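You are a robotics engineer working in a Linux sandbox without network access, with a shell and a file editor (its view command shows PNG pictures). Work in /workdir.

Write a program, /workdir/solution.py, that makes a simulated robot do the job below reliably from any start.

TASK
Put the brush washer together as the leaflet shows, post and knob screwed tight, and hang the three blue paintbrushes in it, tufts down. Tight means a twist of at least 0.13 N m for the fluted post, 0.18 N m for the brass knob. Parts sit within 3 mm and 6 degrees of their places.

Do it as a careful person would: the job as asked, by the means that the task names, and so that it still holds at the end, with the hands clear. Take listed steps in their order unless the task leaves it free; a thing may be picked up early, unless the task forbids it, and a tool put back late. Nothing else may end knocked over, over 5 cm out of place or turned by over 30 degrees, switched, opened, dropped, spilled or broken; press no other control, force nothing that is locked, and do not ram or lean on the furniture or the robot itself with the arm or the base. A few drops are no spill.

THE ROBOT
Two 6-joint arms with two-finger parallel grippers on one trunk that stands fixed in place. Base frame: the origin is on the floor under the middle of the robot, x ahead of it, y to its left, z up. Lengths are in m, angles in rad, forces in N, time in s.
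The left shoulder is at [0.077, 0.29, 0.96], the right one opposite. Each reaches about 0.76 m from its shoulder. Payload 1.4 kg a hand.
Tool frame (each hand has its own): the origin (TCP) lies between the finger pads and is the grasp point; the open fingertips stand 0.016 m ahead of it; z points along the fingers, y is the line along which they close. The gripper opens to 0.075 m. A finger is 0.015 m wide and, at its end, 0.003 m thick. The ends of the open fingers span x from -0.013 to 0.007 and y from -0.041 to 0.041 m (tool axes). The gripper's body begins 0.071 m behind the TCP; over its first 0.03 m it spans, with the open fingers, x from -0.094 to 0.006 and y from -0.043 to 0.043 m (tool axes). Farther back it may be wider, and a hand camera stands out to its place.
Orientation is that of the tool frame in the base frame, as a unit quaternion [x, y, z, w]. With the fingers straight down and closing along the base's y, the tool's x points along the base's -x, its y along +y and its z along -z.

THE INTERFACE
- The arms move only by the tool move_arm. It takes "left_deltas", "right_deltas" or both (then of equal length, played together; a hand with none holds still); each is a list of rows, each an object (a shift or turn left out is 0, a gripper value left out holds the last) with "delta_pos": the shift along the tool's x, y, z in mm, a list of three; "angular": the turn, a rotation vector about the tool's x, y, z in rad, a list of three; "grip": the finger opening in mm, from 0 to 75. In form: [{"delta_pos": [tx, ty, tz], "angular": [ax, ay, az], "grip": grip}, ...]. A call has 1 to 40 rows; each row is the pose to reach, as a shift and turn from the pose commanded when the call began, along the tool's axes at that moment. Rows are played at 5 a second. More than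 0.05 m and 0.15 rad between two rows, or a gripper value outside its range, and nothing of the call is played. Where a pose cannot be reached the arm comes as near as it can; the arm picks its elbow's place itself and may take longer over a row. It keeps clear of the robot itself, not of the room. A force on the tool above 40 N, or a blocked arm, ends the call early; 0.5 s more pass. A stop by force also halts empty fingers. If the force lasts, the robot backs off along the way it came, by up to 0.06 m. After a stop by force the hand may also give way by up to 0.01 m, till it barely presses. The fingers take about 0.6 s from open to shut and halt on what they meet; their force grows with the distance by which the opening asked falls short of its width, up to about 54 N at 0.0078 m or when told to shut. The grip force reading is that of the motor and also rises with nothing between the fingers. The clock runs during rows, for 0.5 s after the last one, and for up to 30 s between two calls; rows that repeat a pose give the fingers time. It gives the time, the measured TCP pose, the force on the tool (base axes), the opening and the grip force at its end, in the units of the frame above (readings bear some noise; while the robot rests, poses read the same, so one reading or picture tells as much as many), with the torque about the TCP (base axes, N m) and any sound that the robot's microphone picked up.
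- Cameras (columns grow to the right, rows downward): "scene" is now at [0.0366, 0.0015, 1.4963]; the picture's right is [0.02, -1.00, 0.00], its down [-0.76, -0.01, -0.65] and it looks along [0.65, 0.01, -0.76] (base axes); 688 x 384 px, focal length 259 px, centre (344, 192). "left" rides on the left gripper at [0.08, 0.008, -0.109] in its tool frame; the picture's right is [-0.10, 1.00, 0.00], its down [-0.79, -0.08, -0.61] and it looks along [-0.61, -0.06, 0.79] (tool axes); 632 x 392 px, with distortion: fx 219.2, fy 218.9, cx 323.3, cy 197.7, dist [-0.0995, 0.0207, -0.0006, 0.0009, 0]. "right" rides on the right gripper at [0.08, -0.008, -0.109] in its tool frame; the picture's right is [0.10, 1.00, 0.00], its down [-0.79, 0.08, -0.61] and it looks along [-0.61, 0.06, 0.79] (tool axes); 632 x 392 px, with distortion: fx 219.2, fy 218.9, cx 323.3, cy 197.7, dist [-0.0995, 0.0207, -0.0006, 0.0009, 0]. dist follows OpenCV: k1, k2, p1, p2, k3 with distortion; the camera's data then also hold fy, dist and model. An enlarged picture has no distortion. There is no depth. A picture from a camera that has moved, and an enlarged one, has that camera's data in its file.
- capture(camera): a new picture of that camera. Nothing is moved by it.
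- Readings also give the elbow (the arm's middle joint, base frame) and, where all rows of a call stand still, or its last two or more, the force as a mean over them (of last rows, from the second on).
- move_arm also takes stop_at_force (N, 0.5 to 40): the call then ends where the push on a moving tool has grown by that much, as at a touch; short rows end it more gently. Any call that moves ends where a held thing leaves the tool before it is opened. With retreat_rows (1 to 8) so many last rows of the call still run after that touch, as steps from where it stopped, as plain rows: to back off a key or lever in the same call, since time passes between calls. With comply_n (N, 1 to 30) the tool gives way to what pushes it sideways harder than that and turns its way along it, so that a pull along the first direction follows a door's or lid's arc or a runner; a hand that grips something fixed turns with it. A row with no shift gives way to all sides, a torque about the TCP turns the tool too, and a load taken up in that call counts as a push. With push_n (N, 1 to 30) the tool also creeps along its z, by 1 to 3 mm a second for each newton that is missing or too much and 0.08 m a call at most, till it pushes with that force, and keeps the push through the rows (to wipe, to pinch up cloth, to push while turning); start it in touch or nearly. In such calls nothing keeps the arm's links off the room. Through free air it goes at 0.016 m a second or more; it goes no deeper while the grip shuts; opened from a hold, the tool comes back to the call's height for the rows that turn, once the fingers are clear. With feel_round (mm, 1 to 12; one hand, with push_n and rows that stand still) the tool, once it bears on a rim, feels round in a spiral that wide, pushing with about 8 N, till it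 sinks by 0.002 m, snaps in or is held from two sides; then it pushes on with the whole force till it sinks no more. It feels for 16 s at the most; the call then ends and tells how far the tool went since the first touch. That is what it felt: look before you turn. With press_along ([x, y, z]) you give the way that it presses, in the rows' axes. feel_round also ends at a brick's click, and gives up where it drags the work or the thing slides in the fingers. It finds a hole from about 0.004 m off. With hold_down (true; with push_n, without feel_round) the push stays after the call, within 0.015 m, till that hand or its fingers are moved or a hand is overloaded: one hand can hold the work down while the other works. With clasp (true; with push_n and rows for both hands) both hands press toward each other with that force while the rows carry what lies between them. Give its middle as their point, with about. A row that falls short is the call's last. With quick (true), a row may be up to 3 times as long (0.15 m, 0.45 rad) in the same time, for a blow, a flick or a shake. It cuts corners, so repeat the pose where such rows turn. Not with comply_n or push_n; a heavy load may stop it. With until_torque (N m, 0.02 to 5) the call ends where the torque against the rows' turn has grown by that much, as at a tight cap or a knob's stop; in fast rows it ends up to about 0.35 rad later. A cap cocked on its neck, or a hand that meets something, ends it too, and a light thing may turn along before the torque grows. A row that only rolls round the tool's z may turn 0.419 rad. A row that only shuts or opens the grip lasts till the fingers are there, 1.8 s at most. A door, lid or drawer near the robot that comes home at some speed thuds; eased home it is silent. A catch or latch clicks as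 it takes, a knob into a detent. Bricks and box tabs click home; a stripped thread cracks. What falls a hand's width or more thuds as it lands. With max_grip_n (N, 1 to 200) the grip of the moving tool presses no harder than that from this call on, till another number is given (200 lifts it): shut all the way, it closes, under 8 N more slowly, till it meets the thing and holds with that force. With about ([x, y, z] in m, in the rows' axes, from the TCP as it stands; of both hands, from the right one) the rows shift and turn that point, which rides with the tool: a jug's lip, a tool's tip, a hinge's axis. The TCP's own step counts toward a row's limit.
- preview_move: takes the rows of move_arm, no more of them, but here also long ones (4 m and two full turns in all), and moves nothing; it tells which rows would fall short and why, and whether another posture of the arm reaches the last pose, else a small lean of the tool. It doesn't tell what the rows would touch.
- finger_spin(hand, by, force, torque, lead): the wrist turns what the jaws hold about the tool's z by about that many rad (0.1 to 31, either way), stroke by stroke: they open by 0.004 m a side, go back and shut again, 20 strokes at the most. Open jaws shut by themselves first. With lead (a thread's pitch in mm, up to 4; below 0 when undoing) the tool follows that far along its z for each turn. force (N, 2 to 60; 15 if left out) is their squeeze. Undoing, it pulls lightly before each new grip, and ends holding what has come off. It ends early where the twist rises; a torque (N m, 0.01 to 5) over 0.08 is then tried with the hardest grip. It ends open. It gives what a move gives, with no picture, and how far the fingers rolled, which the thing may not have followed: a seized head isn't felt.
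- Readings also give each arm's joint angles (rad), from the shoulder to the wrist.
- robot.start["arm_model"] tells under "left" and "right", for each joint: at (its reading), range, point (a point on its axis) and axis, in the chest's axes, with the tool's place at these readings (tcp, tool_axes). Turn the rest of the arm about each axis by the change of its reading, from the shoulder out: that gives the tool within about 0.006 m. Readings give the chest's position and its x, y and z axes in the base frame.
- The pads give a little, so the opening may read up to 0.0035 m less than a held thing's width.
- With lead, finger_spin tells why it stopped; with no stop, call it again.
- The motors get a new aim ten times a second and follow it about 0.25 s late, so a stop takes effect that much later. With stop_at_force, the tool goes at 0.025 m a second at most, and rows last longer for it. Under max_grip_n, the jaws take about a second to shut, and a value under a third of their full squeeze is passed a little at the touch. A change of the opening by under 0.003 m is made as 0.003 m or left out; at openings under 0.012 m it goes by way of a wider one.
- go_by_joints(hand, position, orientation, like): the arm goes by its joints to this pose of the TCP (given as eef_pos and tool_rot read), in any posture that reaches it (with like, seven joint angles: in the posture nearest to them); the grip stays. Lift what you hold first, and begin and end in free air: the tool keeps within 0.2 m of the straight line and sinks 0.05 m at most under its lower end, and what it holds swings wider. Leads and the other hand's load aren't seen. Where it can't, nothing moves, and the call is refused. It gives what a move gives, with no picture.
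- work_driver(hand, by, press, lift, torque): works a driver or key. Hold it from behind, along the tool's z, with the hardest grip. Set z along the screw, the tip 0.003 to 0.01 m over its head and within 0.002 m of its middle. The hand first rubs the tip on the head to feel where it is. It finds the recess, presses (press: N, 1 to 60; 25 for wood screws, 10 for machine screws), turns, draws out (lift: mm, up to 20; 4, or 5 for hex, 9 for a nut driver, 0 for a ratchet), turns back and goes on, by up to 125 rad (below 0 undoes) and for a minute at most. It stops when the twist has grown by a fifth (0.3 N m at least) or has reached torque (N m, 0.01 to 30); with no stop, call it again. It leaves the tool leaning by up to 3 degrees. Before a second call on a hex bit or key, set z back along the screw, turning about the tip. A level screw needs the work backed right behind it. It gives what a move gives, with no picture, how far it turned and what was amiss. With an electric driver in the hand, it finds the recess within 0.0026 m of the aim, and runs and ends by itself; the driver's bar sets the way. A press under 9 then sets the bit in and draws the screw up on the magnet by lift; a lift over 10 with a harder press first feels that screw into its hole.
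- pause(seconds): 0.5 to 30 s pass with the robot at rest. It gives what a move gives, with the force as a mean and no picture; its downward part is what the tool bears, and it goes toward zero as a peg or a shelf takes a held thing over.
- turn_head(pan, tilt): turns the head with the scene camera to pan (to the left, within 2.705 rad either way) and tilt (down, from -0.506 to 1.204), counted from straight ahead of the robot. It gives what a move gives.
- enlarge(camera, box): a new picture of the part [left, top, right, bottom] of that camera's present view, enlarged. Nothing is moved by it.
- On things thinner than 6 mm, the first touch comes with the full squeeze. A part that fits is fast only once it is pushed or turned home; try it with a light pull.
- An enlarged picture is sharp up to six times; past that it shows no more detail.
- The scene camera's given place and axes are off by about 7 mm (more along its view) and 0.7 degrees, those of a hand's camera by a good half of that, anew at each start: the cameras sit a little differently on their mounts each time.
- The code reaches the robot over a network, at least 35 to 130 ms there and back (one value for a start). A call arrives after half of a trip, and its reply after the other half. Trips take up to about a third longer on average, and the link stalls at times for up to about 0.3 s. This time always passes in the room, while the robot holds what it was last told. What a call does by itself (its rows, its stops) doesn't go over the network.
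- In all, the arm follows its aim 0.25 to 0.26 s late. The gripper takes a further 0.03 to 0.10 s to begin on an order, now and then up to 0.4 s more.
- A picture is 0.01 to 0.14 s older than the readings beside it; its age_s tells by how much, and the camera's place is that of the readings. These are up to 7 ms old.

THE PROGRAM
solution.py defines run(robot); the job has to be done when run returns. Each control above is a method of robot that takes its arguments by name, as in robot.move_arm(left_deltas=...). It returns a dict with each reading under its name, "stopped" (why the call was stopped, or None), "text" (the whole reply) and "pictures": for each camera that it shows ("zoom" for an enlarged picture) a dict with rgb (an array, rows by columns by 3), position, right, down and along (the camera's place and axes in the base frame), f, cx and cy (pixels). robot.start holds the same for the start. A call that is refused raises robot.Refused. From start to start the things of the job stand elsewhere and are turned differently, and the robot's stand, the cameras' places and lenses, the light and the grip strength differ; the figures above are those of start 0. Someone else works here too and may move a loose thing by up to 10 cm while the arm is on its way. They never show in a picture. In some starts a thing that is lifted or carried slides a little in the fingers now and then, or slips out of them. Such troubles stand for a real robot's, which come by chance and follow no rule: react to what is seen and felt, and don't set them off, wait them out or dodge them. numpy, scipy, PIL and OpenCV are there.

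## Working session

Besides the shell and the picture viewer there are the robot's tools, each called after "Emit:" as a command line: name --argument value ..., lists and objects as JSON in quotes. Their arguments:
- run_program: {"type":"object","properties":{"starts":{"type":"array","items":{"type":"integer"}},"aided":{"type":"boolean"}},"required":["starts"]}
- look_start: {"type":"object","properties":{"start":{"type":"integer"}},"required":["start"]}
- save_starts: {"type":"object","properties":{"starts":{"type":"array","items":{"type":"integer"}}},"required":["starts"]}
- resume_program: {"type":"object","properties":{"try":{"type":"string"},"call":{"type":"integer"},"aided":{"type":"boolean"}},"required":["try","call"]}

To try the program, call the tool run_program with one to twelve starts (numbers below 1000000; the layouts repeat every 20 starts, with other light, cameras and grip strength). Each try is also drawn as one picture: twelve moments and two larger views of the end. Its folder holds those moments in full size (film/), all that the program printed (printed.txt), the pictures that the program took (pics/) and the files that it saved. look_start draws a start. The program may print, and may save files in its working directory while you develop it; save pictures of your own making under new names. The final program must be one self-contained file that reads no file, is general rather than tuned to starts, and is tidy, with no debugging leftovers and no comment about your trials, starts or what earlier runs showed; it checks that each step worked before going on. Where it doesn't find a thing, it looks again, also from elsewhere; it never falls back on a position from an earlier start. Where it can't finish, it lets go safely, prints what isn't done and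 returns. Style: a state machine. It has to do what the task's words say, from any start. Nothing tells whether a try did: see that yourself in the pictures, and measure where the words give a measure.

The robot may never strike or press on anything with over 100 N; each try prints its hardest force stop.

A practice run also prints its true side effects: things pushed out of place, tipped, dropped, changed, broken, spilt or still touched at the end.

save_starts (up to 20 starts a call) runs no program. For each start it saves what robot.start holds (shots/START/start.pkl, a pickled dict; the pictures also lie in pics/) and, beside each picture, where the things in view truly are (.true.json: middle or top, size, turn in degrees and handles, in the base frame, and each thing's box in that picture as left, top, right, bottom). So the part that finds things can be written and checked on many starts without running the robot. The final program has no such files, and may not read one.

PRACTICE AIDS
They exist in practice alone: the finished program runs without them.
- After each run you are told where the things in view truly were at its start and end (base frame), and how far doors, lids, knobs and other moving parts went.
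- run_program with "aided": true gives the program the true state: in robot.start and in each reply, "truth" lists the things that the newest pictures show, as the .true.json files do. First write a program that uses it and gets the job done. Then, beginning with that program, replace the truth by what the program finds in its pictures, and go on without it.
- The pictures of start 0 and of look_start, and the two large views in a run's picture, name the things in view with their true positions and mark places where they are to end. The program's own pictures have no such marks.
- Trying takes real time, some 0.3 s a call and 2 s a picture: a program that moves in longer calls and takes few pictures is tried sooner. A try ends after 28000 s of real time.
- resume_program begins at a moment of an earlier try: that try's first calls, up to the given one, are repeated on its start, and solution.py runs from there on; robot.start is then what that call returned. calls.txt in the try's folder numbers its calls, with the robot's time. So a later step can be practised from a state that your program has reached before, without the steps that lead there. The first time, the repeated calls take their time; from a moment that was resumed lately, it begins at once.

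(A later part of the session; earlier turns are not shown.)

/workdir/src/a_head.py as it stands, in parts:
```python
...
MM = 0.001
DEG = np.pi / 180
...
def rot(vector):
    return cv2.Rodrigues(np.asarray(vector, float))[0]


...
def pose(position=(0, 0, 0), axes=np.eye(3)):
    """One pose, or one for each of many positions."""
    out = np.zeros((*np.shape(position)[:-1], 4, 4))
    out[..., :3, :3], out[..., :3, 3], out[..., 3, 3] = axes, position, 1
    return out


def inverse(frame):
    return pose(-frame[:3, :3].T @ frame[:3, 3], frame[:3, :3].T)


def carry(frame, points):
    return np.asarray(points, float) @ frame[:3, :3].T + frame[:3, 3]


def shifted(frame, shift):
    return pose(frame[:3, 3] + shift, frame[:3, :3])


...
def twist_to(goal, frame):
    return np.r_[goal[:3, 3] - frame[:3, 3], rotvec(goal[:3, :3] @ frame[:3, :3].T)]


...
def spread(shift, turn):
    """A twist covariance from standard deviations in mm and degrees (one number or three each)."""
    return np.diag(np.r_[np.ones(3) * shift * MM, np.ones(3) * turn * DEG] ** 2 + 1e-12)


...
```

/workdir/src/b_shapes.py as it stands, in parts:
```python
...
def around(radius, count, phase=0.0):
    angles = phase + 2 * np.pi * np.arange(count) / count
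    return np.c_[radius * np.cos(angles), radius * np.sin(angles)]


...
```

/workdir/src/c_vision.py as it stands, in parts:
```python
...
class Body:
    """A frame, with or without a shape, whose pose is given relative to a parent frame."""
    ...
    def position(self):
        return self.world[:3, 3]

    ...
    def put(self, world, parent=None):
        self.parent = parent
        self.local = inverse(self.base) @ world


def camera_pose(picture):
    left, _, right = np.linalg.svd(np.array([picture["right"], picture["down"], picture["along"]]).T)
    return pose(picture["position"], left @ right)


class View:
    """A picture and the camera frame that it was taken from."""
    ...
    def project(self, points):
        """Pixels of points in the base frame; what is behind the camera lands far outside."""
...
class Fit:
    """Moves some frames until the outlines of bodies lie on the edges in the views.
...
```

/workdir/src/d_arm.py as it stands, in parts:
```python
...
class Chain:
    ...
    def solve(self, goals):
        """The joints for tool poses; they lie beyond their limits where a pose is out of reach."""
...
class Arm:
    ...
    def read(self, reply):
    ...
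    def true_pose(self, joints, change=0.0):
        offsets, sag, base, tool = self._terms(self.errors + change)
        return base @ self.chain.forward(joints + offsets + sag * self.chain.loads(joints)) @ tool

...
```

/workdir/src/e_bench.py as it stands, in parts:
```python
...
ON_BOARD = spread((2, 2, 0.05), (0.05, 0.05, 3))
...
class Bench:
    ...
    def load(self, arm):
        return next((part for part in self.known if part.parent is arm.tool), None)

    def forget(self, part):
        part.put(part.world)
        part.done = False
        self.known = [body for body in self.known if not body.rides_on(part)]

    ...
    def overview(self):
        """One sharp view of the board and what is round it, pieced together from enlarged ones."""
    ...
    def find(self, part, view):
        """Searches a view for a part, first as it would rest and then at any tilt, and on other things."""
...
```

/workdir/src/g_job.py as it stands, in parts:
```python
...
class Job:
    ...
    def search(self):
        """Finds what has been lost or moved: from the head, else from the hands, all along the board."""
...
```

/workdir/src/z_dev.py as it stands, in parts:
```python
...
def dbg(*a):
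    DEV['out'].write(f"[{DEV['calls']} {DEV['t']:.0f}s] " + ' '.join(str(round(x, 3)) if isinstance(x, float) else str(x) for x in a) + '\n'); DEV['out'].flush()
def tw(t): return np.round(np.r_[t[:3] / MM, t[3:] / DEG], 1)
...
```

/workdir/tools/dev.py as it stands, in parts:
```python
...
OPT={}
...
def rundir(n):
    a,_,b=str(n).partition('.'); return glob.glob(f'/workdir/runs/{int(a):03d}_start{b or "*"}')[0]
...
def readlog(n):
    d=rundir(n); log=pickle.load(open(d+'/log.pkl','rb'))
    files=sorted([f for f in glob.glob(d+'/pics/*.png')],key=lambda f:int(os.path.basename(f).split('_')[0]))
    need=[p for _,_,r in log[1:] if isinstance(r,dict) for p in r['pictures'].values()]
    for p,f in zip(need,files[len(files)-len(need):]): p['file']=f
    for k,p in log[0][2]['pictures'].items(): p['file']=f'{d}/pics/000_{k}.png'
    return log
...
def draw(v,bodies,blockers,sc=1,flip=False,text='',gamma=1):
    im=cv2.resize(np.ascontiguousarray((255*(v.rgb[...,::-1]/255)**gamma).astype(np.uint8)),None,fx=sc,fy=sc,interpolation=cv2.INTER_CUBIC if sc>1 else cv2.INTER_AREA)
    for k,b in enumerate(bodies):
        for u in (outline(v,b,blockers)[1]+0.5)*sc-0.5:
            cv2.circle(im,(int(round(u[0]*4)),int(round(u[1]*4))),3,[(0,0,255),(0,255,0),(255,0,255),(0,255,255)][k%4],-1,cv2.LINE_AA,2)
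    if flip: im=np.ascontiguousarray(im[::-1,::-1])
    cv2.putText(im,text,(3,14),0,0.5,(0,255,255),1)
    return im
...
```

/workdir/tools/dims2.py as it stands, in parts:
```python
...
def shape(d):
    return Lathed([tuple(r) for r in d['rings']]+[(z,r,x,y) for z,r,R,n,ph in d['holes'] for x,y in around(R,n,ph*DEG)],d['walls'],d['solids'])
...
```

```bash
cd /workdir && ls runs/024_start202/pics/*.png | xargs -n1 basename | sort -n | awk -F_ '$1>560' | sed 's/.png//' | tr '\n' ' '; echo; sed -n '540,860p' runs/024_start202/calls.txt | awk '{printf "%s:%d%s ", $1,$2,substr($4,1,1)}'; cat runs/024_start202/pics/000_left.json | head -c 700
```

```text
587_left 588_zoom 592_right 593_zoom 595_right 603_right 604_zoom 608_left 609_right 610_zoom 611_zoom 614_left 615_right 616_zoom 617_zoom 648_left 649_right 650_zoom 651_zoom 655_left 656_right 657_zoom 658_zoom 664_right 665_zoom 667_right 675_right 676_zoom 679_left 680_right 681_zoom 682_zoom 685_left 686_right 687_zoom 688_zoom 728_left 729_right 730_zoom 731_zoom 735_left 736_right 737_zoom 738_zoom 743_right 744_zoom 746_right 753_right 754_zoom 758_left 759_right 760_zoom 761_zoom 765_left 766_right 767_zoom 768_zoom 772_scene 773_zoom 774_zoom 775_zoom 776_zoom 777_zoom 778_zoom 780_right 790_scene 791_zoom 792_zoom 793_zoom 794_zoom 795_zoom 796_zoom 800_right 801_zoom 803_right 809_right 810_zoom 814_left 815_right 816_zoom 817_zoom 820_left 821_right 822_zoom 823_zoom 851_left 852_right 853_zoom 854_zoom 859_left 860_right 861_zoom 862_zoom 865_left 866_right 867_zoom 868_zoom 901_left 902_right 903_zoom 904_zoom 907_left 908_right 909_zoom 910_zoom 915_scene 916_zoom 917_zoom 918_zoom 919_zoom 920_zoom 921_zoom 923_right 934_scene 935_zoom 936_zoom 937_zoom 938_zoom 939_zoom 940_zoom 942_right 943_zoom 947_right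 948_zoom 950_right 959_right 960_zoom 963_left 964_right 965_zoom 966_zoom 969_left 970_right 971_zoom 972_zoom 1005_left 1006_right 1007_zoom 1008_zoom 1011_left 1012_right 1013_zoom 1014_zoom 1051_left 1052_right 1053_zoom 1054_zoom 1058_left 1059_right 1060_zoom 1061_zoom 1065_left 1066_zoom 1067_scene 1068_zoom 
540:1075m 541:1079m 542:1079c 543:1079e 544:1081m 545:1081c 546:1083m 547:1084m 548:1085m 549:1086m 550:1087m 551:1089m 552:1091m 553:1091c 554:1091e 555:1099m 556:1105m 557:1105c 558:1105c 559:1105e 560:1105e 561:1108m 562:1111m 563:1112c 564:1112c 565:1112e 566:1112e 567:1115m 568:1116m 569:1117m 570:1118m 571:1119m 572:1120m 573:1121m 574:1122m 575:1123m 576:1124m 577:1125m 578:1125m 579:1127m 580:1128m 581:1129m 582:1130m 583:1132m 584:1133m 585:1135m 586:1136m 587:1137m 588:1138m 589:1139m 590:1141m 591:1142m 592:1143m 593:1144m 594:1146m 595:1147m 596:1148m 597:1148c 598:1148c 599:1149e 600:1149e 601:1152m 602:1153m 603:1156m 604:1156c 605:1156c 606:1156e 607:1156e 608:1162m 609:1169m 610:1171m 611:1174m 612:1174c 613:1174e 614:1177m 615:1177c 616:1179m 617:1180m 618:1181m 619:1182m 620:1183m 621:1184m 622:1186m 623:1186c 624:1186e 625:1194m 626:1200m 627:1200c 628:1200c 629:1200e 630:1200e 631:1203m 632:1206m 633:1206c 634:1207c 635:1207e 636:1207e 637:1210m 638:1211m 639:1212m 640:1213m 641:1214m 642:1215m 643:1216m 644:1217m 645:1218m 646:1219m 647:1219m 648:1220m 649:1221m 650:1222m 651:1223m 652:1224m 653:1225m 654:1226m 655:1227m 656:1228m 657:1229m 658:1230m 659:1232m 660:1233m 661:1234m 662:1236m 663:1237m 664:1238m 665:1240m 666:1241m 667:1243m 668:1244m 669:1245m 670:1247m 671:1248m 672:1249m 673:1250m 674:1252m 675:1252c 676:1252c 677:1252e 678:1252e 679:1256m 680:1257m 681:1260m 682:1260c 683:1260c 684:1261e 685:1261e 686:1266m 687:1272m 688:1274m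 689:1278m 690:1278c 691:1279e 692:1281m 693:1281c 694:1283m 695:1284m 696:1285m 697:1286m 698:1288m 699:1290m 700:1290c 701:1290e 702:1298m 703:1303m 704:1303c 705:1303c 706:1304e 707:1304e 708:1310m 709:1311m 710:1316m 711:1316c 712:1316c 713:1316e 714:1316e 715:1319m 716:1324m 717:1329m 718:1329c 719:1329e 720:1329e 721:1329e 722:1329e 723:1330e 724:1330e 725:1345m 726:1345c 727:1348m 728:1349m 729:1350m 730:1351m 731:1352m 732:1354m 733:1356m 734:1364m 735:1365m 736:1366c 737:1366e 738:1366e 739:1366e 740:1366e 741:1366e 742:1366e 743:1368m 744:1377m 745:1378m 746:1378c 747:1378e 748:1381m 749:1381c 750:1383m 751:1384m 752:1385m 753:1387m 754:1389m 755:1389c 756:1389e 757:1399m 758:1403m 759:1408m 760:1408c 761:1408c 762:1408e 763:1408e 764:1411m 765:1414m 766:1414c 767:1414c 768:1415e 769:1415e 770:1418m 771:1419m 772:1420m 773:1421m 774:1422m 775:1423m 776:1424m 777:1425m 778:1426m 779:1426m 780:1427m 781:1428m 782:1429m 783:1430m 784:1432m 785:1433m 786:1434m 787:1435m 788:1435m 789:1436m 790:1437m 791:1438m 792:1439m 793:1440m 794:1441m 795:1442m 796:1442c 797:1442c 798:1443e 799:1443e 800:1446m 801:1451m 802:1452m 803:1458m 804:1458c 805:1458c 806:1458e 807:1458e 808:1473m 809:1476m 810:1476c 811:1476c 812:1476e 813:1476e 814:1488m 815:1489m 816:1490m 817:1491m 818:1492m 819:1493m 820:1494m 821:1494m 822:1495m 823:1496m 824:1497m 825:1498m 826:1499m 827:1501m 828:1502m 829:1503m 830:1505m 831:1506m 832:1507m 833:1509m 834:1510m 835:1511m 836:1513m 837:1514m 838:1515m 839:1517m 840:1518m 841:1520m 842:1521m 843:1522m 844:1523m 845:1523c 846:1524c 847:1524e 848:1524e 849:1543m 850:1545m 851:1545c 852:1545c 853:1545e 854:1545e 855:1548m 856:1551m 857:1556m 858:1562m 859:1562c 860:1563e {"position": [0.1962, 0.4491, 1.0757], "right": [0.0948, 0.9954, 0.0129], "down":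 [0.7924, -0.0832, 0.6043], "along": [0.6026, -0.0471, -0.7967], "f": 219.2, "cx": 323.3, "cy": 197.7, "fy": 218.9, "dist": [-0.0995, 0.0207, -0.0006, 0.0009, 0], "model": "radial", "age_s": 0.033}
```

```bash
cd /workdir && cat > tools/mont.py <<'EOF'
import sys,cv2,glob,numpy as np
a,b=sys.argv[1].split('.'); d=glob.glob(f'/workdir/runs/{int(a):03d}_start{b}')[0]; cols=int(sys.argv[2]); ims=[]
for n in sys.argv[3:]:
    f=glob.glob(f'{d}/pics/{int(n):03d}_*.png')[0]; im=cv2.imread(f); s=min(1500/cols/im.shape[1],950/cols/im.shape[0]); im=cv2.resize(im,None,fx=s,fy=s,interpolation=cv2.INTER_AREA)
    import json
    if json.load(open(f[:-3]+'json'))['down'][2]>0: im=np.ascontiguousarray(im[::-1,::-1])
    cv2.putText(im,f.split('/')[-1],(3,14),0,0.5,(0,255,255),1); ims.append(im)
h=max(i.shape[0] for i in ims); w=max(i.shape[1] for i in ims); M=np.zeros((h*((len(ims)+cols-1)//cols),w*cols,3),np.uint8)
for k,i in enumerate(ims): r,c=divmod(k,cols); M[r*h:r*h+i.shape[0],c*w:c*w+i.shape[1]]=i
cv2.imwrite('/tmp/mont.png',M)
EOF
python3 tools/mont.py 24.202 3 735 753 758 759 765 766 772 780 790
```

```text
(no output)
```

View /tmp/mont.png

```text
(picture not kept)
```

```bash
cd /workdir && python3 tools/mont.py 24.202 3 587 592 603 608 614 648 679 685 728 && cp /tmp/mont.png /tmp/m1.png && ls runs/024_start202/pics/*scene.png | xargs -n1 basename | sort -n | tr '\n' ' ' && cat > /tmp/r4.py <<'EOF'
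exec(open('/workdir/tools/dev.py').read())
OPT['fits']=0
d=rundir('24.202')
job=load(sorted(glob.glob(rundir('25.202')+'/st/*_inspect.pkl'))[0]); b=job.bench
start=readlog('25.202')[0][2]
files=sorted(glob.glob(d+'/pics/*_left.png')+glob.glob(d+'/pics/*_right.png')+glob.glob(d+'/pics/*_scene.png'),key=lambda f:int(os.path.basename(f).split('_')[0]))
mounts={}
for a in b.arms: a.read(start); mounts[a.side]=inverse(a.reading)@camera_pose(start['pictures'][a.side])
for x in b.brushes: b.forget(x)
home=b.pot.local.copy()
for f in files:
    n,side=os.path.basename(f)[:-4].split('_')
    if int(n)<540: continue
    p=json.load(open(f[:-3]+'json')); p['rgb']=cv2.imread(f)[...,::-1]
    if side=='scene': cam=Body(b.head.local)
    else:
        a=b.arms[side=='right']; q=a.chain.solve(camera_pose(p)@inverse(mounts[side])); cam=Body(a.true_pose(q)@a.camera.local)
    v=View(p,cam); res=[]; c0=cam.local
    for t in np.linspace(0,1.2,7):
        cam.local=c0; b.pot.local=shifted(home,t*np.array([.024,.035,0]))
        fit=Fit([v],[b.board]+b.stack,{cam:spread(1,0.3),b.pot:spread((5,5,.05),(.05,.05,1))},[b.board]+b.stack)
        res.append((sum(fit.merit.values()),b.pot.position[:2]/MM,fit.support[b.pot],fit.seen[b.pot]))
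    print(n,side,*[np.round(x,2) for x in max(res,key=lambda r:r[0])])
EOF
python3 /tmp/r4.py
```

```text
000_scene.png 005_scene.png 006_scene.png 251_scene.png 376_scene.png 772_scene.png 790_scene.png 915_scene.png 934_scene.png 1067_scene.png 543 left 117.06 [421.53   4.33] 0.68 99
551 left 111.88 [421.5    3.91] 0.7 101
587 left 112.52 [421.44   2.99] 0.45 88
592 right 104.1 [422.3    7.58] 0.71 102
595 right 85.88 [422.07   6.33] 0.72 81
603 right 89.85 [422.23   6.65] 0.71 85
608 left 86.06 [421.14   4.11] 0.55 91
609 right 5.91 [419.89   5.04] 0.0 0
614 left 85.67 [421.08   4.64] 0.55 92
615 right 26.8 [420.2    4.87] 0.0 0
648 left 66.64 [421.45   5.37] 0.54 92
649 right 113.93 [420.37   4.14] 0.87 86
655 left 79.32 [420.95   4.92] 0.57 91
656 right 108.77 [419.61   4.63] 0.9 96
664 right 68.88 [421.92   5.74] 0.82 51
667 right 55.18 [419.65   3.  ] 0.81 21
675 right 59.15 [419.69   2.36] 0.74 23
679 left 99.07 [421.23   4.99] 0.6 90
680 right 25.09 [419.73   5.04] 0.0 0
685 left 97.9 [421.11   4.84] 0.62 91
686 right 53.23 [419.85   5.01] 0.0 0
728 left 95.08 [422.01   5.41] 0.64 92
729 right 136.52 [420.1   5.1] 0.93 160
735 left 92.01 [422.7   6.2] 0.65 93
736 right 87.02 [421.06   5.33] 0.83 95
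743 right 131.62 [422.87   7.46] 0.78 139
746 right 125.61 [423.36   7.27] 0.77 145
753 right 130.28 [423.63   7.44] 0.75 139
758 left 98.15 [421.51   4.52] 0.61 92
759 right 21.23 [423.01   7.1 ] 0.0 0
765 left 96.46 [421.85   5.15] 0.57 94
766 right 27.56 [422.58   5.88] 0.0 0
772 scene 143.63 [421.96   5.63] 0.79 42
780 right 158.71 [422.83   6.14] 0.75 157
790 scene 143.97 [421.97   5.68] 0.79 42
800 right 144.53 [422.28   5.62] 0.81 137
803 right 139.22 [422.49   5.89] 0.77 182
809 right 151.25 [422.92   5.1 ] 0.74 169
814 left 87.84 [421.99   4.9 ] 0.49 69
815 right 29.55 [420.8    5.38] 0.0 0
820 left 90.01 [421.79   4.75] 0.44 70
821 right 49.16 [421.56   4.85] 0.0 0
851 left 92.3 [422.03   5.5 ] 0.51 72
852 right 46.39 [422.04   6.25] 0.0 0
859 left 98.92 [422.66   6.01] 0.66 91
860 right 31.75 [423.03   4.71] 0.0 0
865 left 96.55 [422.79   6.13] 0.61 93
866 right 46.35 [421.8    5.92] 0.0 0
901 left 86.61 [423.25   5.88] 0.47 93
902 right 100.63 [420.99   5.61] 0.83 111
907 left 91.2 [445.72  40.77] 0.51 96
908 right 95.85 [442.9   39.95] 0.87 71
915 scene 137.41 [445.52  40.96] 0.79 42
923 right 140.26 [445.51  43.02] 0.87 147
934 scene 137.49 [445.23  41.13] 0.79 42
942 right 107.93 [445.1   43.25] 0.89 72
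947 right 129.53 [445.51  42.73] 0.87 127
950 right 133.49 [445.5   42.95] 0.73 171
959 right 146.23 [445.28  42.15] 0.88 152
963 left 87.27 [445.01  40.49] 0.6 73
964 right 32.19 [444.19  41.75] 0.0 0
969 left 91.35 [444.96  40.97] 0.64 75
970 right 46.54 [443.68  40.56] 0.0 0
1005 left 85.4 [445.21  40.96] 0.58 76
1006 right 51.0 [445.13  40.4 ] 0.0 0
1011 left 85.41 [445.23  40.89] 0.58 78
1012 right 45.35 [443.83  40.32] 0.0 0
1051 left 75.32 [445.31  39.78] 0.34 80
1052 right 110.28 [442.89  40.48] 0.77 115
1058 left 78.91 [445.09  40.07] 0.41 78
1059 right 80.68 [442.69  39.98] 0.74 92
1065 left 76.85 [445.2   41.96] 0.48 97
1067 scene 137.69 [445.52  41.43] 0.81 42
```

```bash
cd /workdir && python3 tools/mont.py 24.202 3 822 853 854 861 867 903 904 907 908
```

```text
(no output)
```

View /tmp/mont.png

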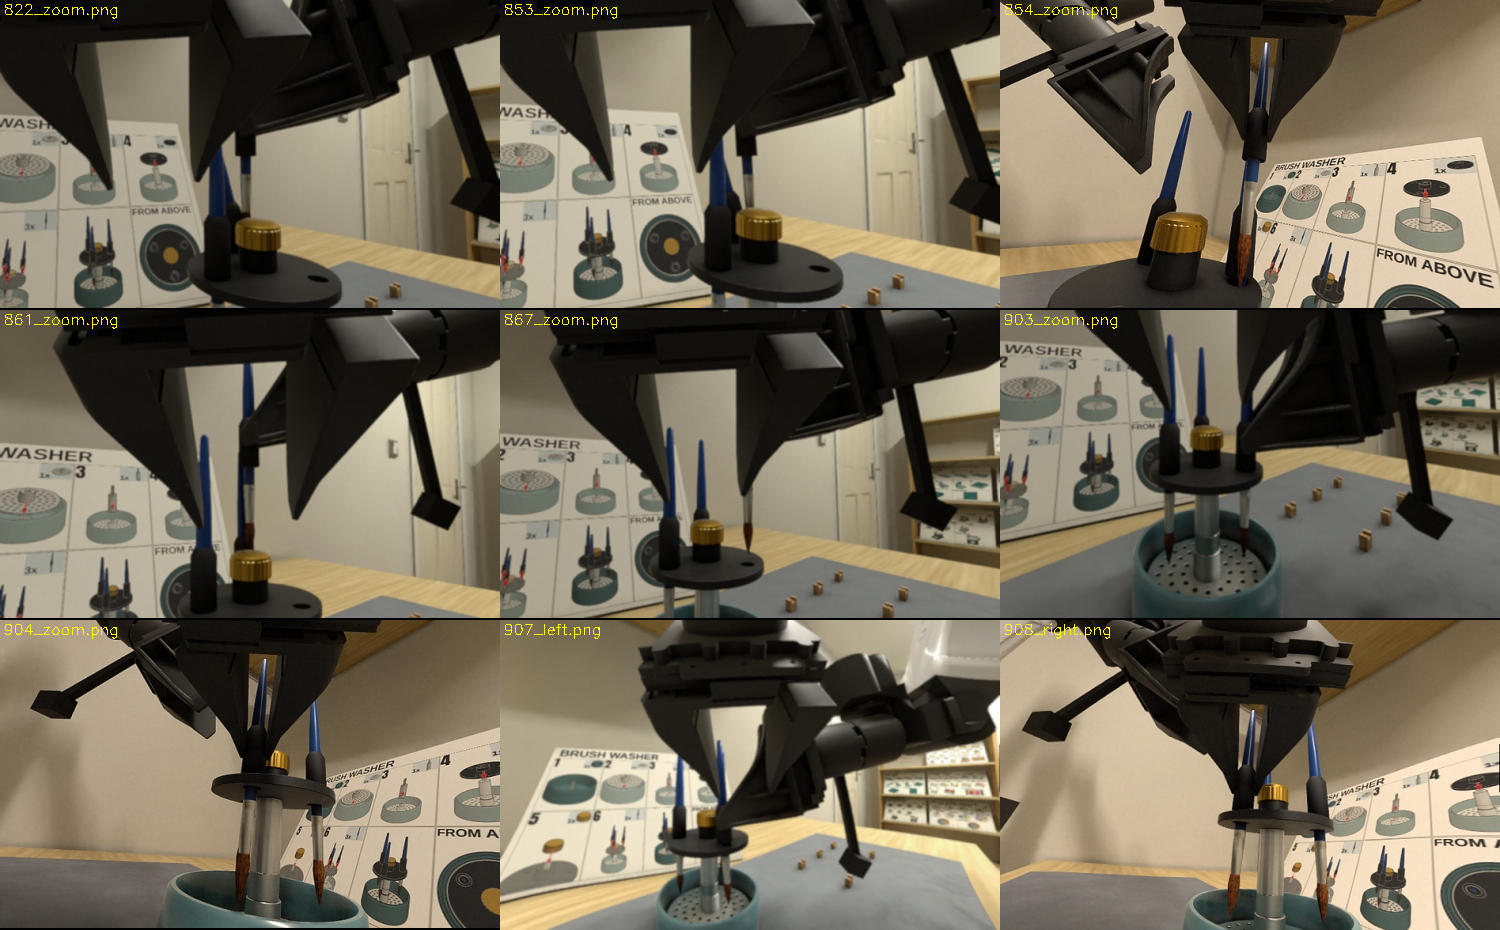

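```bash
cd /workdir && cat > /tmp/r5.py <<'EOF'
exec(open('/workdir/tools/dev.py').read())
OPT['fits']=0
d=rundir('24.202')
def pic(n):
    f=glob.glob(f'{d}/pics/{n:03d}_*.png')[0]; p=json.load(open(f[:-3]+'json')); p['rgb']=cv2.imread(f)[...,::-1]; return p
job=load(sorted(glob.glob(rundir('25.202')+'/st/*_inspect.pkl'))[0]); b=job.bench
start=readlog('25.202')[0][2]
mounts={}
for a in b.arms: a.read(start); mounts[a.side]=inverse(a.reading)@camera_pose(start['pictures'][a.side]); a.joints=a.parked; a.tool.local=a.true_pose(a.joints)
class R:
    n=771
    def capture(s,camera): s.n+=1; return dict(pictures={camera:pic(s.n)})
    def enlarge(s,camera,box): s.n+=1; return dict(pictures=dict(zoom=pic(s.n)))
b.robot=R()
ov=b.overview(); print(ov.size)
# true stack: brushes at angles of the end state
yaw=lambda body: round(float(np.arctan2(*(body.position-b.pot.position)[1::-1])/DEG))
b.disc.put(pose(b.disc.position,rot(Z*59*DEG)),b.pot)
for x,a in zip(b.brushes,(59,-61)): x.put(pose(b.pot.position+[*around(.034,1,a*DEG)[0],.041]),b.pot)
b.forget(b.brushes[2])
fit=Fit([ov],b.stack,{b.pot:ON_BOARD},b.blockers); print({k.name:round(v) for k,v in fit.merit.items()},sum(fit.merit.values()),b.pot.position/MM,[yaw(x) for x in b.brushes[:2]])
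im0=draw(ov,b.stack,b.blockers,2)
b.forget(b.pot); print(b.find(b.pot,ov)); print(b.pot.position/MM,[yaw(x) for x in b.brushes[:2]])
im=draw(ov,b.stack,b.blockers,2); c=(ov.project(b.disc.position)*2).astype(int); cv2.imwrite('/tmp/o.png',np.hstack([i[max(c[1]-200,0):c[1]+200,c[0]-200:c[0]+200] for i in (im0,im)]))
EOF
python3 /tmp/r5.py
```

```text
[2064  768]
{'pot': 53, 'sieve': 13, 'disc': 41, 'knob': 22, 'brush': -3, 'post': 0} 122.64802259576459 [422.73   6.04 742.11] [57, -63]
[0 0s]    choose pot 150/1 -1/0 -16/0 -23/0 136/1
[0 0s]    choose pot 150/1 149/1 116/1 119/1 119/1 99/1 92/1 88/1 89/1 88/1 87/1 91/1 114/1 113/1 93/1 88/1 90/1 90/1 102/1 110/1 111/1 118/1 123/1 158/1 168/1 168/1 131/1 131/1 131/1 122/1 115/1 114/1 118/1 122/1 125/1 149/1
True
[423.     6.16 741.76] [88, -32]
```

View /tmp/o.png

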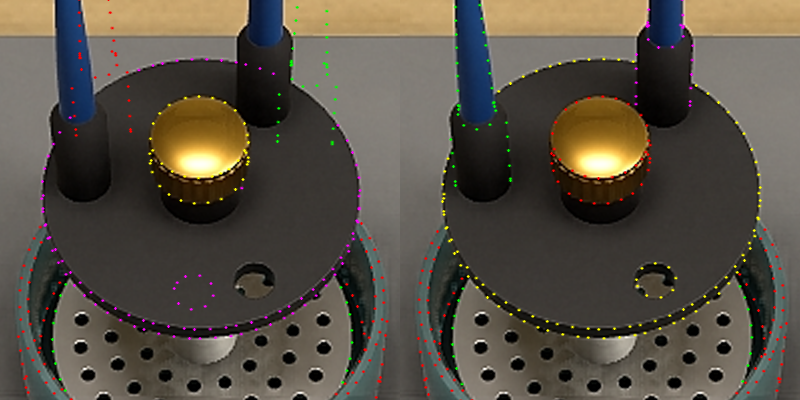

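```bash
cd /workdir && cat > /tmp/r6.py <<'EOF'
import glob,re,numpy as np
rows=[]
for f in glob.glob('/workdir/runs/0[12][935]_start*/dbg.txt'):
    if not re.search('/0(19|23|25)_',f): continue
    state=''; 
    for l in open(f):
        if 'STATE' in l: state=l.split('STATE')[1].split()
        m=re.search(r'fit \[([^]]*)\] (.*)',l)
        if m and 'pot[' in l and 'tool[' in l and len(state)>1:
            s=re.findall(r'(\w+):([\d.]+)/(\d+)',l); d={}
            for n,a,b in s: d.setdefault(n,(float(a),int(b)))
            order=['pot','sie','pos','dis','kno','bru']; k=order.index(state[1][:3])
            st=[d[n] for n in order[:k] if n in d]
            if 'pot' in d and d['pot'][1]>12: rows.append((d['pot'][0],d['pot'][1],sum(a*b for a,b in st)/sum(b for a,b in st),sum(b for a,b in st),f.split('/')[-2],state))
rows.sort(key=lambda r:r[0]); print(len(rows))
for r in rows[:8]: print(r)
rows.sort(key=lambda r:r[2]); print()
for r in rows[:8]: print(r)
EOF
python3 /tmp/r6.py; grep -h -B1 'TROUBLE.*is not where' runs/0{19,23}_*/dbg.txt | grep -v '^--' | sed 's/tool\[[^]]*\]//' | cut -c1-220 | head -30
```

```text
1823
(0.43, 88, 0.7208894878706199, 371, '025_start202', ['bring', 'brush'])
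(0.45, 141, 0.8190951821386604, 851, '023_start20', ['lower', 'knob'])
(0.46, 136, 0.8305995475113123, 884, '019_start35', ['lower', 'knob'])
(0.5, 26, 0.5, 26, '025_start217', ['lift', 'brush'])
(0.5, 121, 0.7226808510638297, 470, '025_start202', ['align', 'brush'])
(0.52, 94, 0.6924303797468354, 395, '019_start33', ['bring', 'brush'])
(0.52, 90, 0.7489295039164492, 383, '019_start33', ['bring', 'brush'])
(0.52, 23, 0.52, 23, '023_start29', ['lift', 'brush'])

(0.5, 26, 0.5, 26, '025_start217', ['lift', 'brush'])
(0.52, 23, 0.52, 23, '023_start29', ['lift', 'brush'])
(0.54, 111, 0.5573571428571429, 140, '019_start22', ['lift', 'brush'])
(0.53, 110, 0.5595081967213115, 122, '023_start28', ['lift', 'brush'])
(0.56, 27, 0.56, 27, '019_start30', ['lift', 'brush'])
(0.53, 266, 0.5755504587155964, 436, '019_start34', ['lift', 'brush'])
(0.57, 44, 0.5763829787234043, 47, '019_start21', ['lift', 'brush'])
(0.59, 124, 0.5910240963855422, 166, '019_start21', ['lift', 'brush'])
[222 494s]    fit [221, 222]  disc[ 2.1  1.2  0.1 -0.1 -0.  -0.7] boa:0.97/100 pot:0.79/73 sie:0.67/15 dis:0.05/458 bru:0.62/34 bru:0.69/32 bru:0.61/38 pos:0.69/16 0.3s
[222 494s] TROUBLE approach the disc is not where it was
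[426 528s]    fit [426]  post[ 0.  -0.   0.2  0.1  0.3 -0. ] pot[ 0.  -0.1  0.   0.   0.  -0.5] boa:1.00/88 pot:0.77/132 sie:0.94/47 dis:0.90/10 kno:0.80/15 pos:0.25/56 0.4s
[426 528s] TROUBLE screw the post is not where it was
[449 570s]    fit [449]  post[-0.   0.  -0.  -0.3 -0.5  0. ] pot[ 0.1 -0.   0.  -0.  -0.   0.1] boa:1.00/88 pot:0.78/134 sie:0.91/44 dis:0.88/8 kno:0.73/15 pos:0.33/60 0.3s
[449 570s] TROUBLE screw the post is not where it was
[472 612s]    fit [472]  post[-0.   0.  -0.1 -0.   0.1 -0. ] pot[-0.  -0.1  0.  -0.  -0.   0. ] boa:1.00/88 pot:0.80/133 sie:0.91/45 dis:1.00/9 kno:0.73/15 pos:0.25/59 0.2s
[472 612s] TROUBLE screw the post is not where it was
[495 653s]    fit [495]  post[-0.1  0.  -0.5 -0.4 -0.4  0. ] pot[ 0.  -0.   0.  -0.  -0.   0.4] boa:1.00/89 pot:0.77/135 sie:1.00/42 dis:0.91/11 kno:0.73/15 pos:0.35/57 0.2s
[495 653s] TROUBLE screw the post is not where it was
[518 695s]    fit [518]  post[-0.1  0.   0.1 -0.4 -0.4  0. ] pot[ 0.  -0.   0.  -0.  -0.   0.3] boa:1.00/88 pot:0.77/134 sie:0.98/44 dis:0.89/9 kno:0.73/15 pos:0.31/58 0.1s
[518 695s] TROUBLE screw the post is not where it was
[541 736s]    fit [541]  post[-0.   0.  -0.  -0.3 -0.3  0. ] pot[ 0.1 -0.1  0.  -0.  -0.   0.3] boa:1.00/88 pot:0.81/134 sie:0.89/44 dis:0.75/8 kno:0.73/15 pos:0.30/60 0.2s
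[541 736s] TROUBLE screw the post is not where it was
[564 778s]    fit [564]  post[-0.   0.  -0.1 -0.5 -0.4  0. ] pot[ 0.1 -0.   0.  -0.  -0.   0.4] boa:1.00/88 pot:0.78/130 sie:0.98/41 dis:0.78/9 kno:0.73/15 pos:0.34/58 0.1s
[564 778s] TROUBLE screw the post is not where it was
[234 480s]    fit [233, 234]  disc[0.9 0.3 0.  0.  0.  0.5] boa:0.95/99 pot:0.83/113 sie:0.90/21 dis:0.03/456 bru:0.63/46 bru:0.62/42 bru:0.76/42 pos:0.67/49 0.4s
[234 480s] TROUBLE approach the disc is not where it was
[286 550s]    fit [285, 286]  disc[ 6.2 -0.9  0.2 -0.1 -0.1  1.4] boa:1.00/100 pot:0.94/32 dis:0.12/453 kno:0.88/25 0.2s
[286 550s] TROUBLE approach the disc is not where it was
[33 73s]    fit [32, 33]  sieve[ 1.5  1.2  0.  -0.   0.   0. ] boa:0.99/177 pot:0.60/25 sie:0.03/289 dis:0.86/71 pos:0.81/62 0.5s
[33 73s] TROUBLE approach the sieve is not where it was
[280 538s]    fit [279, 280]  disc[-1.9 -0.9 -0.   0.  -0.  -1.3] boa:1.00/138 pot:0.69/32 dis:0.03/471 0.3s
[280 538s] TROUBLE approach the disc is not where it was
[33 71s]    fit [32, 33]  sieve[ 1.3 -3.6 -0.  -0.  -0.  -0. ] boa:1.00/78 pot:0.91/137 sie:0.05/292 dis:0.96/91 kno:1.00/11 pos:0.89/47 0.6s
[33 71s] TROUBLE approach the sieve is not where it was
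```

```bash
cd /workdir && grep -c 'TROUBLE screw the post' runs/0{19,23}_*/dbg.txt | grep -v ':0'; for s in 200 206; do ls runs/024_start$s/pics/*scene.png | xargs -n1 basename | sort -n | tr '\n' ' '; echo; done; for s in 200 202 206; do n=$(ls runs/024_start$s/pics/*scene.png | xargs -n1 basename | sort -n | sed -n 4p | cut -d_ -f1); ls runs/024_start$s/pics/*.png | xargs -n1 basename | sort -n | grep -B5 -A10 "^${n}_" | tr '\n' ' '; echo; done
```

```text
runs/019_start29/dbg.txt:7
000_scene.png 005_scene.png 006_scene.png 838_scene.png 926_scene.png 
000_scene.png 005_scene.png 006_scene.png 223_scene.png 334_scene.png 795_scene.png 
825_zoom.png 829_left.png 830_right.png 831_zoom.png 832_zoom.png 838_scene.png 839_zoom.png 840_zoom.png 841_zoom.png 842_zoom.png 844_right.png 845_zoom.png 848_left.png 851_right.png 852_zoom.png 854_right.png 
204_left.png 214_left.png 226_left.png 237_left.png 246_left.png 251_scene.png 252_zoom.png 253_zoom.png 254_zoom.png 255_zoom.png 256_zoom.png 257_zoom.png 259_left.png 260_zoom.png 265_left.png 266_zoom.png 
173_left.png 184_left.png 197_left.png 207_left.png 217_left.png 223_scene.png 224_zoom.png 225_zoom.png 226_zoom.png 227_zoom.png 228_zoom.png 229_zoom.png 231_left.png 232_zoom.png 237_left.png 238_zoom.png 
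```

```bash
cd /workdir && python3 tools/mont.py 24.200 3 824 825 831 832 845 848 && cp /tmp/mont.png /tmp/m1.png && python3 tools/mont.py 24.206 3 207 217 232 && python3 -c "
import cv2,numpy as np
a=cv2.imread('/tmp/m1.png'); b=cv2.imread('/tmp/mont.png'); cv2.imwrite('/tmp/mont.png',np.vstack([a,b]))"
```

```text
(no output)
```

View /tmp/mont.png

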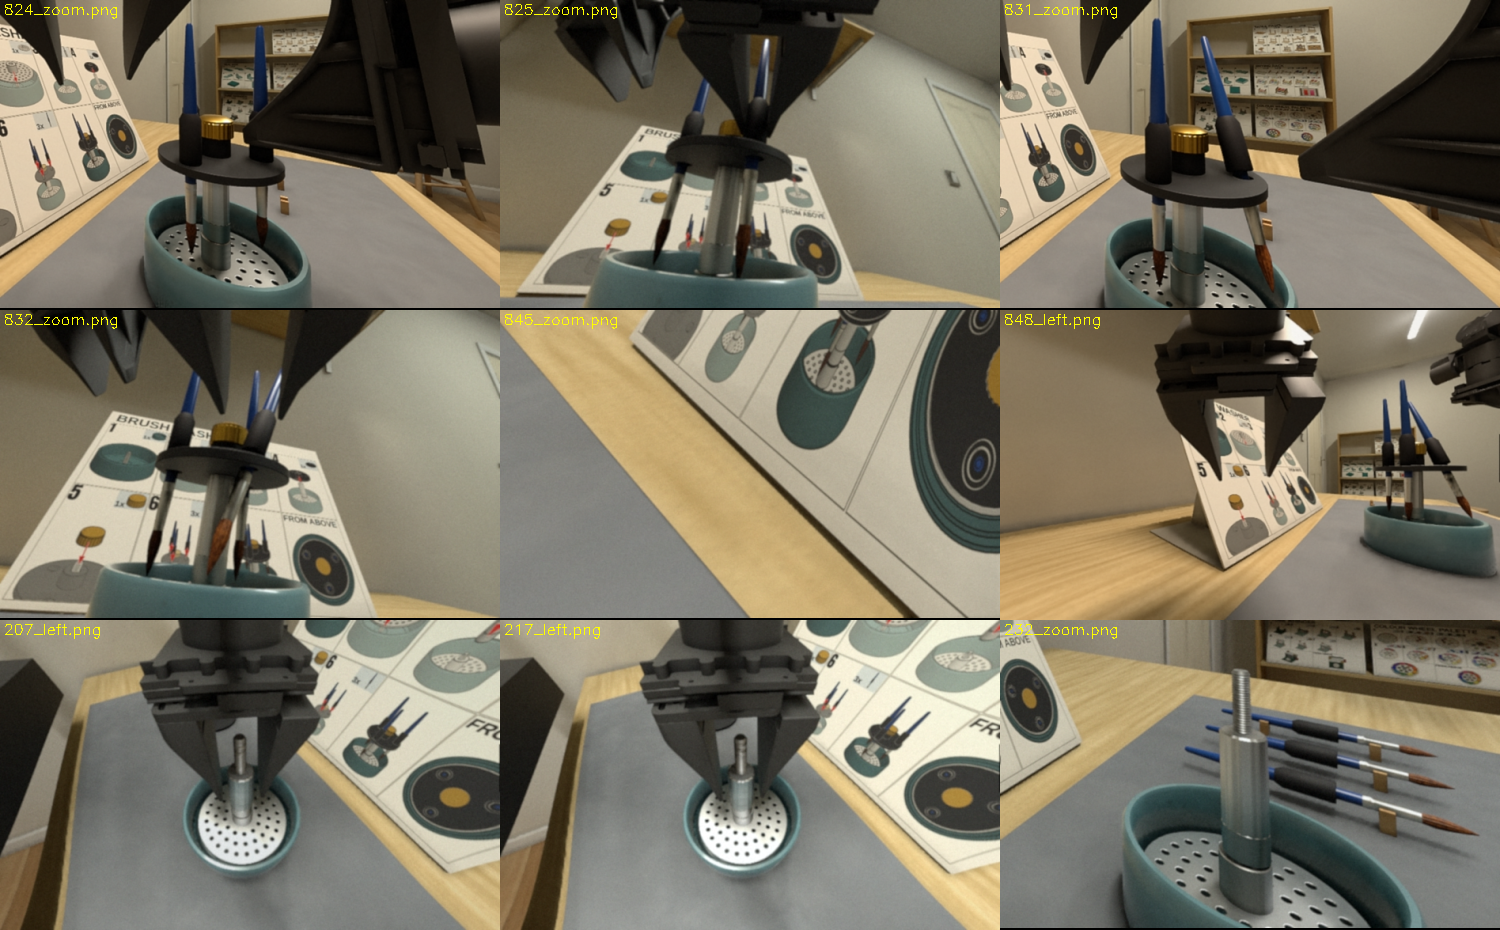

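```bash
cd /workdir && cat > /tmp/r7.py <<'EOF'
exec(open('/workdir/tools/dev.py').read())
d=rundir('24.200')
def pic(n):
    f=glob.glob(f'{d}/pics/{n:03d}_*.png')[0]; p=json.load(open(f[:-3]+'json')); return p
job=load(sorted(glob.glob(rundir('25.202')+'/st/*_inspect.pkl'))[0]); b=job.bench
start=readlog('25.202')[0][2]; a=b.arms[1]; a.read(start); m=inverse(a.reading)@camera_pose(start['pictures']['right'])
A,B=[camera_pose(pic(n))@inverse(m) for n in (825,832)]
print(A,'\n',B); print('in tool axes',tw(twist_to(inverse(A)@B,np.eye(4))), a.chain.solve(A), a.chain.solve(B))
# all logged releases of brushes
for d in sorted(glob.glob('/workdir/runs/02[35]_*')):
    log=pickle.load(open(d+'/log.pkl','rb')); out=[]
    for l in open(d+'/dbg.txt'):
        if 'STATE release brush' in l:
            n=int(l[1:].split()[0]); side='right' if 'right_deltas' in log[n+1][1] else 'left'
            P=[pose(r[side+'_eef_pos'],Rotation.from_quat(r[side+'_tool_rot']).as_matrix()) for _,_,r in (log[n-4],*log[n+1:n+4])]
            out.append(' '.join(str(np.round(carry(inverse(P[0]),p[:3,3])/MM).astype(int)) for p in P[2:])+str(np.round(log[n+3][1][side+'_deltas'][-1]['delta_pos']).astype(int)))
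    print(d[-7:],' | '.join(out))
EOF
python3 /tmp/r7.py; grep -n -A8 '^76[4-9] ' runs/024_start200/calls.txt | head -20
```

```text
[[-0.08  0.37  0.92  0.47]
 [ 0.06  0.93 -0.37 -0.04]
 [-1.    0.02 -0.09  0.88]
 [ 0.    0.    0.    1.  ]] 
 [[-0.09  0.36  0.93  0.43]
 [ 0.06  0.93 -0.36 -0.03]
 [-0.99  0.02 -0.11  0.88]
 [ 0.    0.    0.    1.  ]]
in tool axes [  4.2   0.1 -43.6  -0.4   0.6  -0.3] [ 0.88  0.7   2.05 -0.88  2.82  0.31] [ 0.98  0.64  2.09 -0.7   2.9   0.47]
start20 [0 1 0] [  6   1 -76][ -1   0 -75] | [0 0 0] [-39  -2 -40][-42  -5 -42] | [0 1 0] [  5   1 -40][  0   1 -40]
start23 [-1  1 -1] [  3   0 -60][  0  -3 -60] | [-1  1  0] [-36  -3 -37][-37  -6 -40] | [0 1 0] [  3   0 -54][  0  -2 -55]
start24 [-1  1  0] [  4   0 -23][ -1   0 -25] | [-1  1  1] [ -1   0 -48][  0  -1 -50] | [-1  0  0] [ -2   0 -43][ -1  -1 -45]
start28 [0 0 0] [-29  -4 -43][-31  -1 -45] | [ 0 -1 -1] [ -1  -1 -45][  0   1 -45] | [0 0 0] [  3   2 -45][  0   1 -45]
start29 [-1  0  1] [  4   1 -72][  0  -1 -75] | [0 0 1] [-39  -5 -40][-40  -5 -44] | [0 0 0] [-36  -1 -37][-39  -3 -39]
start32 [-1 -2  1] [  3  -1 -48][  1   2 -50] | [ 0 -2 -1] [  0  -2 -56][ -2   1 -55] | [-1 -3  0] [  1   0 -45][ -1   2 -45]
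start34 [ 0  0 -1] [-38   0 -39][-39  -1 -39] | [0 0 0] [-40  -3 -36][-38  -2 -39] | [0 0 0] [-35   0 -35][-35  -1 -35]
start37 [-1  0 -1] [  2  -2 -28][  1   0 -30] | [-2 -1 -1] [ -3   1 -51][  0   1 -50] | [-1  0  0] [-56  -2 -21][-57  -1 -20]
start38 [ 0  1 -1] [  4  -1 -45][  1   0 -45] | [-1  1  0] [ -1   1 -59][ -1  -1 -60] | [0 0 0] [  2   0 -45][ -1   0 -45]
start39 [-1  1 -2] [  4  -1 -65][  1   0 -65] | [-1  1 -1] [  2   2 -71][ -2   0 -70] | [ 0  0 -2] [-35   4 -40][-38   4 -39]
start51 [0 0 0] [-18  -4 -28][-24  -2 -32] | [-1  0  0] [  8  -2 -59][  4  -2 -60] | [-1  0  1] [  7  -1 -43][  3  -2 -45]
start55 [-1  2 -1] [-38   1 -36][-35  -1 -35] | [-1  0 -1] [  3   1 -76][ -1   0 -75] | [ 0 -2 -1] [  7  -3 -55][  2   1 -56]
tart202 [ 0  1 -1] [  8  -1 -67][  5   0 -65] | [-1  1  0] [  4   6 -69][  3   4 -70] | [0 0 0] [  3   3 -45][  2   3 -45]
tart208 
tart217 [0 1 2] [  7  -2 -26][  1   0 -30] | [0 0 1] [  2   0 -46][  0   1 -50] | [-1  0 -1] [  1  -2 -42][  0   1 -45]
764:764 1392.6 s move_arm
765:765 1392.6 s capture
766:766 1392.8 s capture
767:767 1393.0 s enlarge
768:768 1393.1 s enlarge
769:769 1395.9 s move_arm
770-770 1397.0 s move_arm
771-771 1399.4 s move_arm
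772-772 1399.5 s capture
773-773 1399.7 s capture
774-774 1400.0 s enlarge
775-775 1400.0 s enlarge
776-776 1402.0 s move_arm
777-777 1402.9 s move_arm
```

```bash
cd /workdir && cat > tools/supports.py <<'EOF'
import glob,re,sys,collections,numpy as np
rows=collections.defaultdict(list)
for f in [f for n in sys.argv[1:] for f in glob.glob(f'/workdir/runs/{int(n):03d}_start*/dbg.txt')]:
    state=''
    for l in open(f):
        if 'STATE' in l: state=l.split('STATE')[1].split()
        if '   fit' in l and len(state)>1 and f' {state[1]}[' in l and 'tool[' in l and state[1]!='brush':
            for n,a,b in re.findall(r'(\w+):([\d.]+)/(\d+)',l):
                if n==state[1][:3]: rows[state[1],state[0]].append(float(a))
        if '] held ' in l and state[1]=='brush': rows['brush',state[0]].append(float(l.split()[-1]))
for k,v in sorted(rows.items()): print(*k,len(v),np.round(np.sort(v)[:7],2),'median',np.median(v).round(2))
EOF
python3 tools/supports.py 19 23 25
```

```text
brush align 168 [0.77 0.79 0.8  0.8  0.8  0.81 0.82] median 0.87
brush bring 85 [0.74 0.76 0.78 0.79 0.79 0.79 0.8 ] median 0.86
brush lift 84 [0.75 0.75 0.76 0.77 0.78 0.78 0.78] median 0.83
brush lower 168 [0.79 0.79 0.8  0.81 0.81 0.82 0.82] median 0.87
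disc align 29 [0.89 0.9  0.9  0.9  0.91 0.91 0.91] median 0.92
disc approach 31 [0.03 0.03 0.05 0.12 0.85 0.89 0.9 ] median 0.93
disc bring 30 [0.89 0.89 0.9  0.9  0.9  0.9  0.91] median 0.92
disc grasp 27 [0.83 0.84 0.85 0.85 0.87 0.87 0.87] median 0.9
disc lift 27 [0.86 0.88 0.89 0.89 0.89 0.91 0.92] median 0.93
disc lower 29 [0.89 0.9  0.9  0.91 0.91 0.91 0.91] median 0.94
disc search 4 [0.95 0.97 0.98 0.99] median 0.98
disc verify 27 [0.89 0.89 0.9  0.91 0.91 0.91 0.91] median 0.93
knob align 29 [0.83 0.86 0.86 0.87 0.88 0.88 0.89] median 0.91
knob approach 31 [0.87 0.88 0.89 0.91 0.91 0.91 0.91] median 0.94
knob bring 26 [0.82 0.83 0.84 0.85 0.85 0.86 0.87] median 0.9
knob grasp 31 [0.61 0.62 0.69 0.69 0.7  0.75 0.75] median 0.88
knob lift 29 [0.87 0.87 0.88 0.88 0.88 0.89 0.91] median 0.93
knob lower 29 [0.83 0.85 0.85 0.87 0.87 0.88 0.88] median 0.91
knob screw 332 [0.52 0.55 0.57 0.6  0.6  0.61 0.61] median 0.83
knob search 5 [0.89 0.91 0.92 0.92 0.93] median 0.92
knob take_over 26 [0.85 0.85 0.87 0.87 0.88 0.88 0.88] median 0.9
knob tighten 27 [0.65 0.7  0.76 0.76 0.76 0.77 0.77] median 0.83
knob verify 26 [0.85 0.86 0.87 0.88 0.88 0.88 0.89] median 0.92
post align 28 [0.67 0.69 0.7  0.7  0.71 0.73 0.74] median 0.78
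post approach 28 [0.61 0.69 0.7  0.74 0.76 0.78 0.78] median 0.81
post bring 35 [0.55 0.69 0.7  0.73 0.74 0.75 0.75] median 0.81
post grasp 28 [0.62 0.67 0.68 0.68 0.69 0.7  0.71] median 0.78
post lift 28 [0.65 0.7  0.7  0.72 0.73 0.73 0.74] median 0.82
post lower 28 [0.7  0.71 0.72 0.73 0.73 0.73 0.73] median 0.76
post screw 214 [0.25 0.25 0.3  0.31 0.33 0.34 0.35] median 0.62
post search 8 [0.72 0.76 0.77 0.77 0.77 0.78 0.83] median 0.77
post take_over 34 [0.75 0.76 0.77 0.78 0.79 0.79 0.8 ] median 0.84
post tighten 27 [0.42 0.42 0.43 0.46 0.48 0.5  0.52] median 0.6
post verify 27 [0.7  0.75 0.76 0.77 0.77 0.78 0.78] median 0.8
sieve align 44 [0.85 0.86 0.87 0.87 0.88 0.88 0.89] median 0.91
sieve approach 30 [0.03 0.05 0.82 0.9  0.9  0.91 0.91] median 0.93
sieve bring 28 [0.87 0.88 0.88 0.88 0.88 0.89 0.9 ] median 0.92
sieve grasp 28 [0.82 0.84 0.85 0.86 0.88 0.89 0.89] median 0.92
sieve lift 29 [0.87 0.88 0.88 0.89 0.9  0.9  0.91] median 0.92
sieve lower 44 [0.91 0.91 0.92 0.92 0.93 0.93 0.93] median 0.95
sieve search 3 [0.95 0.97 0.97] median 0.97
sieve verify 27 [0.9  0.9  0.91 0.91 0.92 0.92 0.92] median 0.93
```

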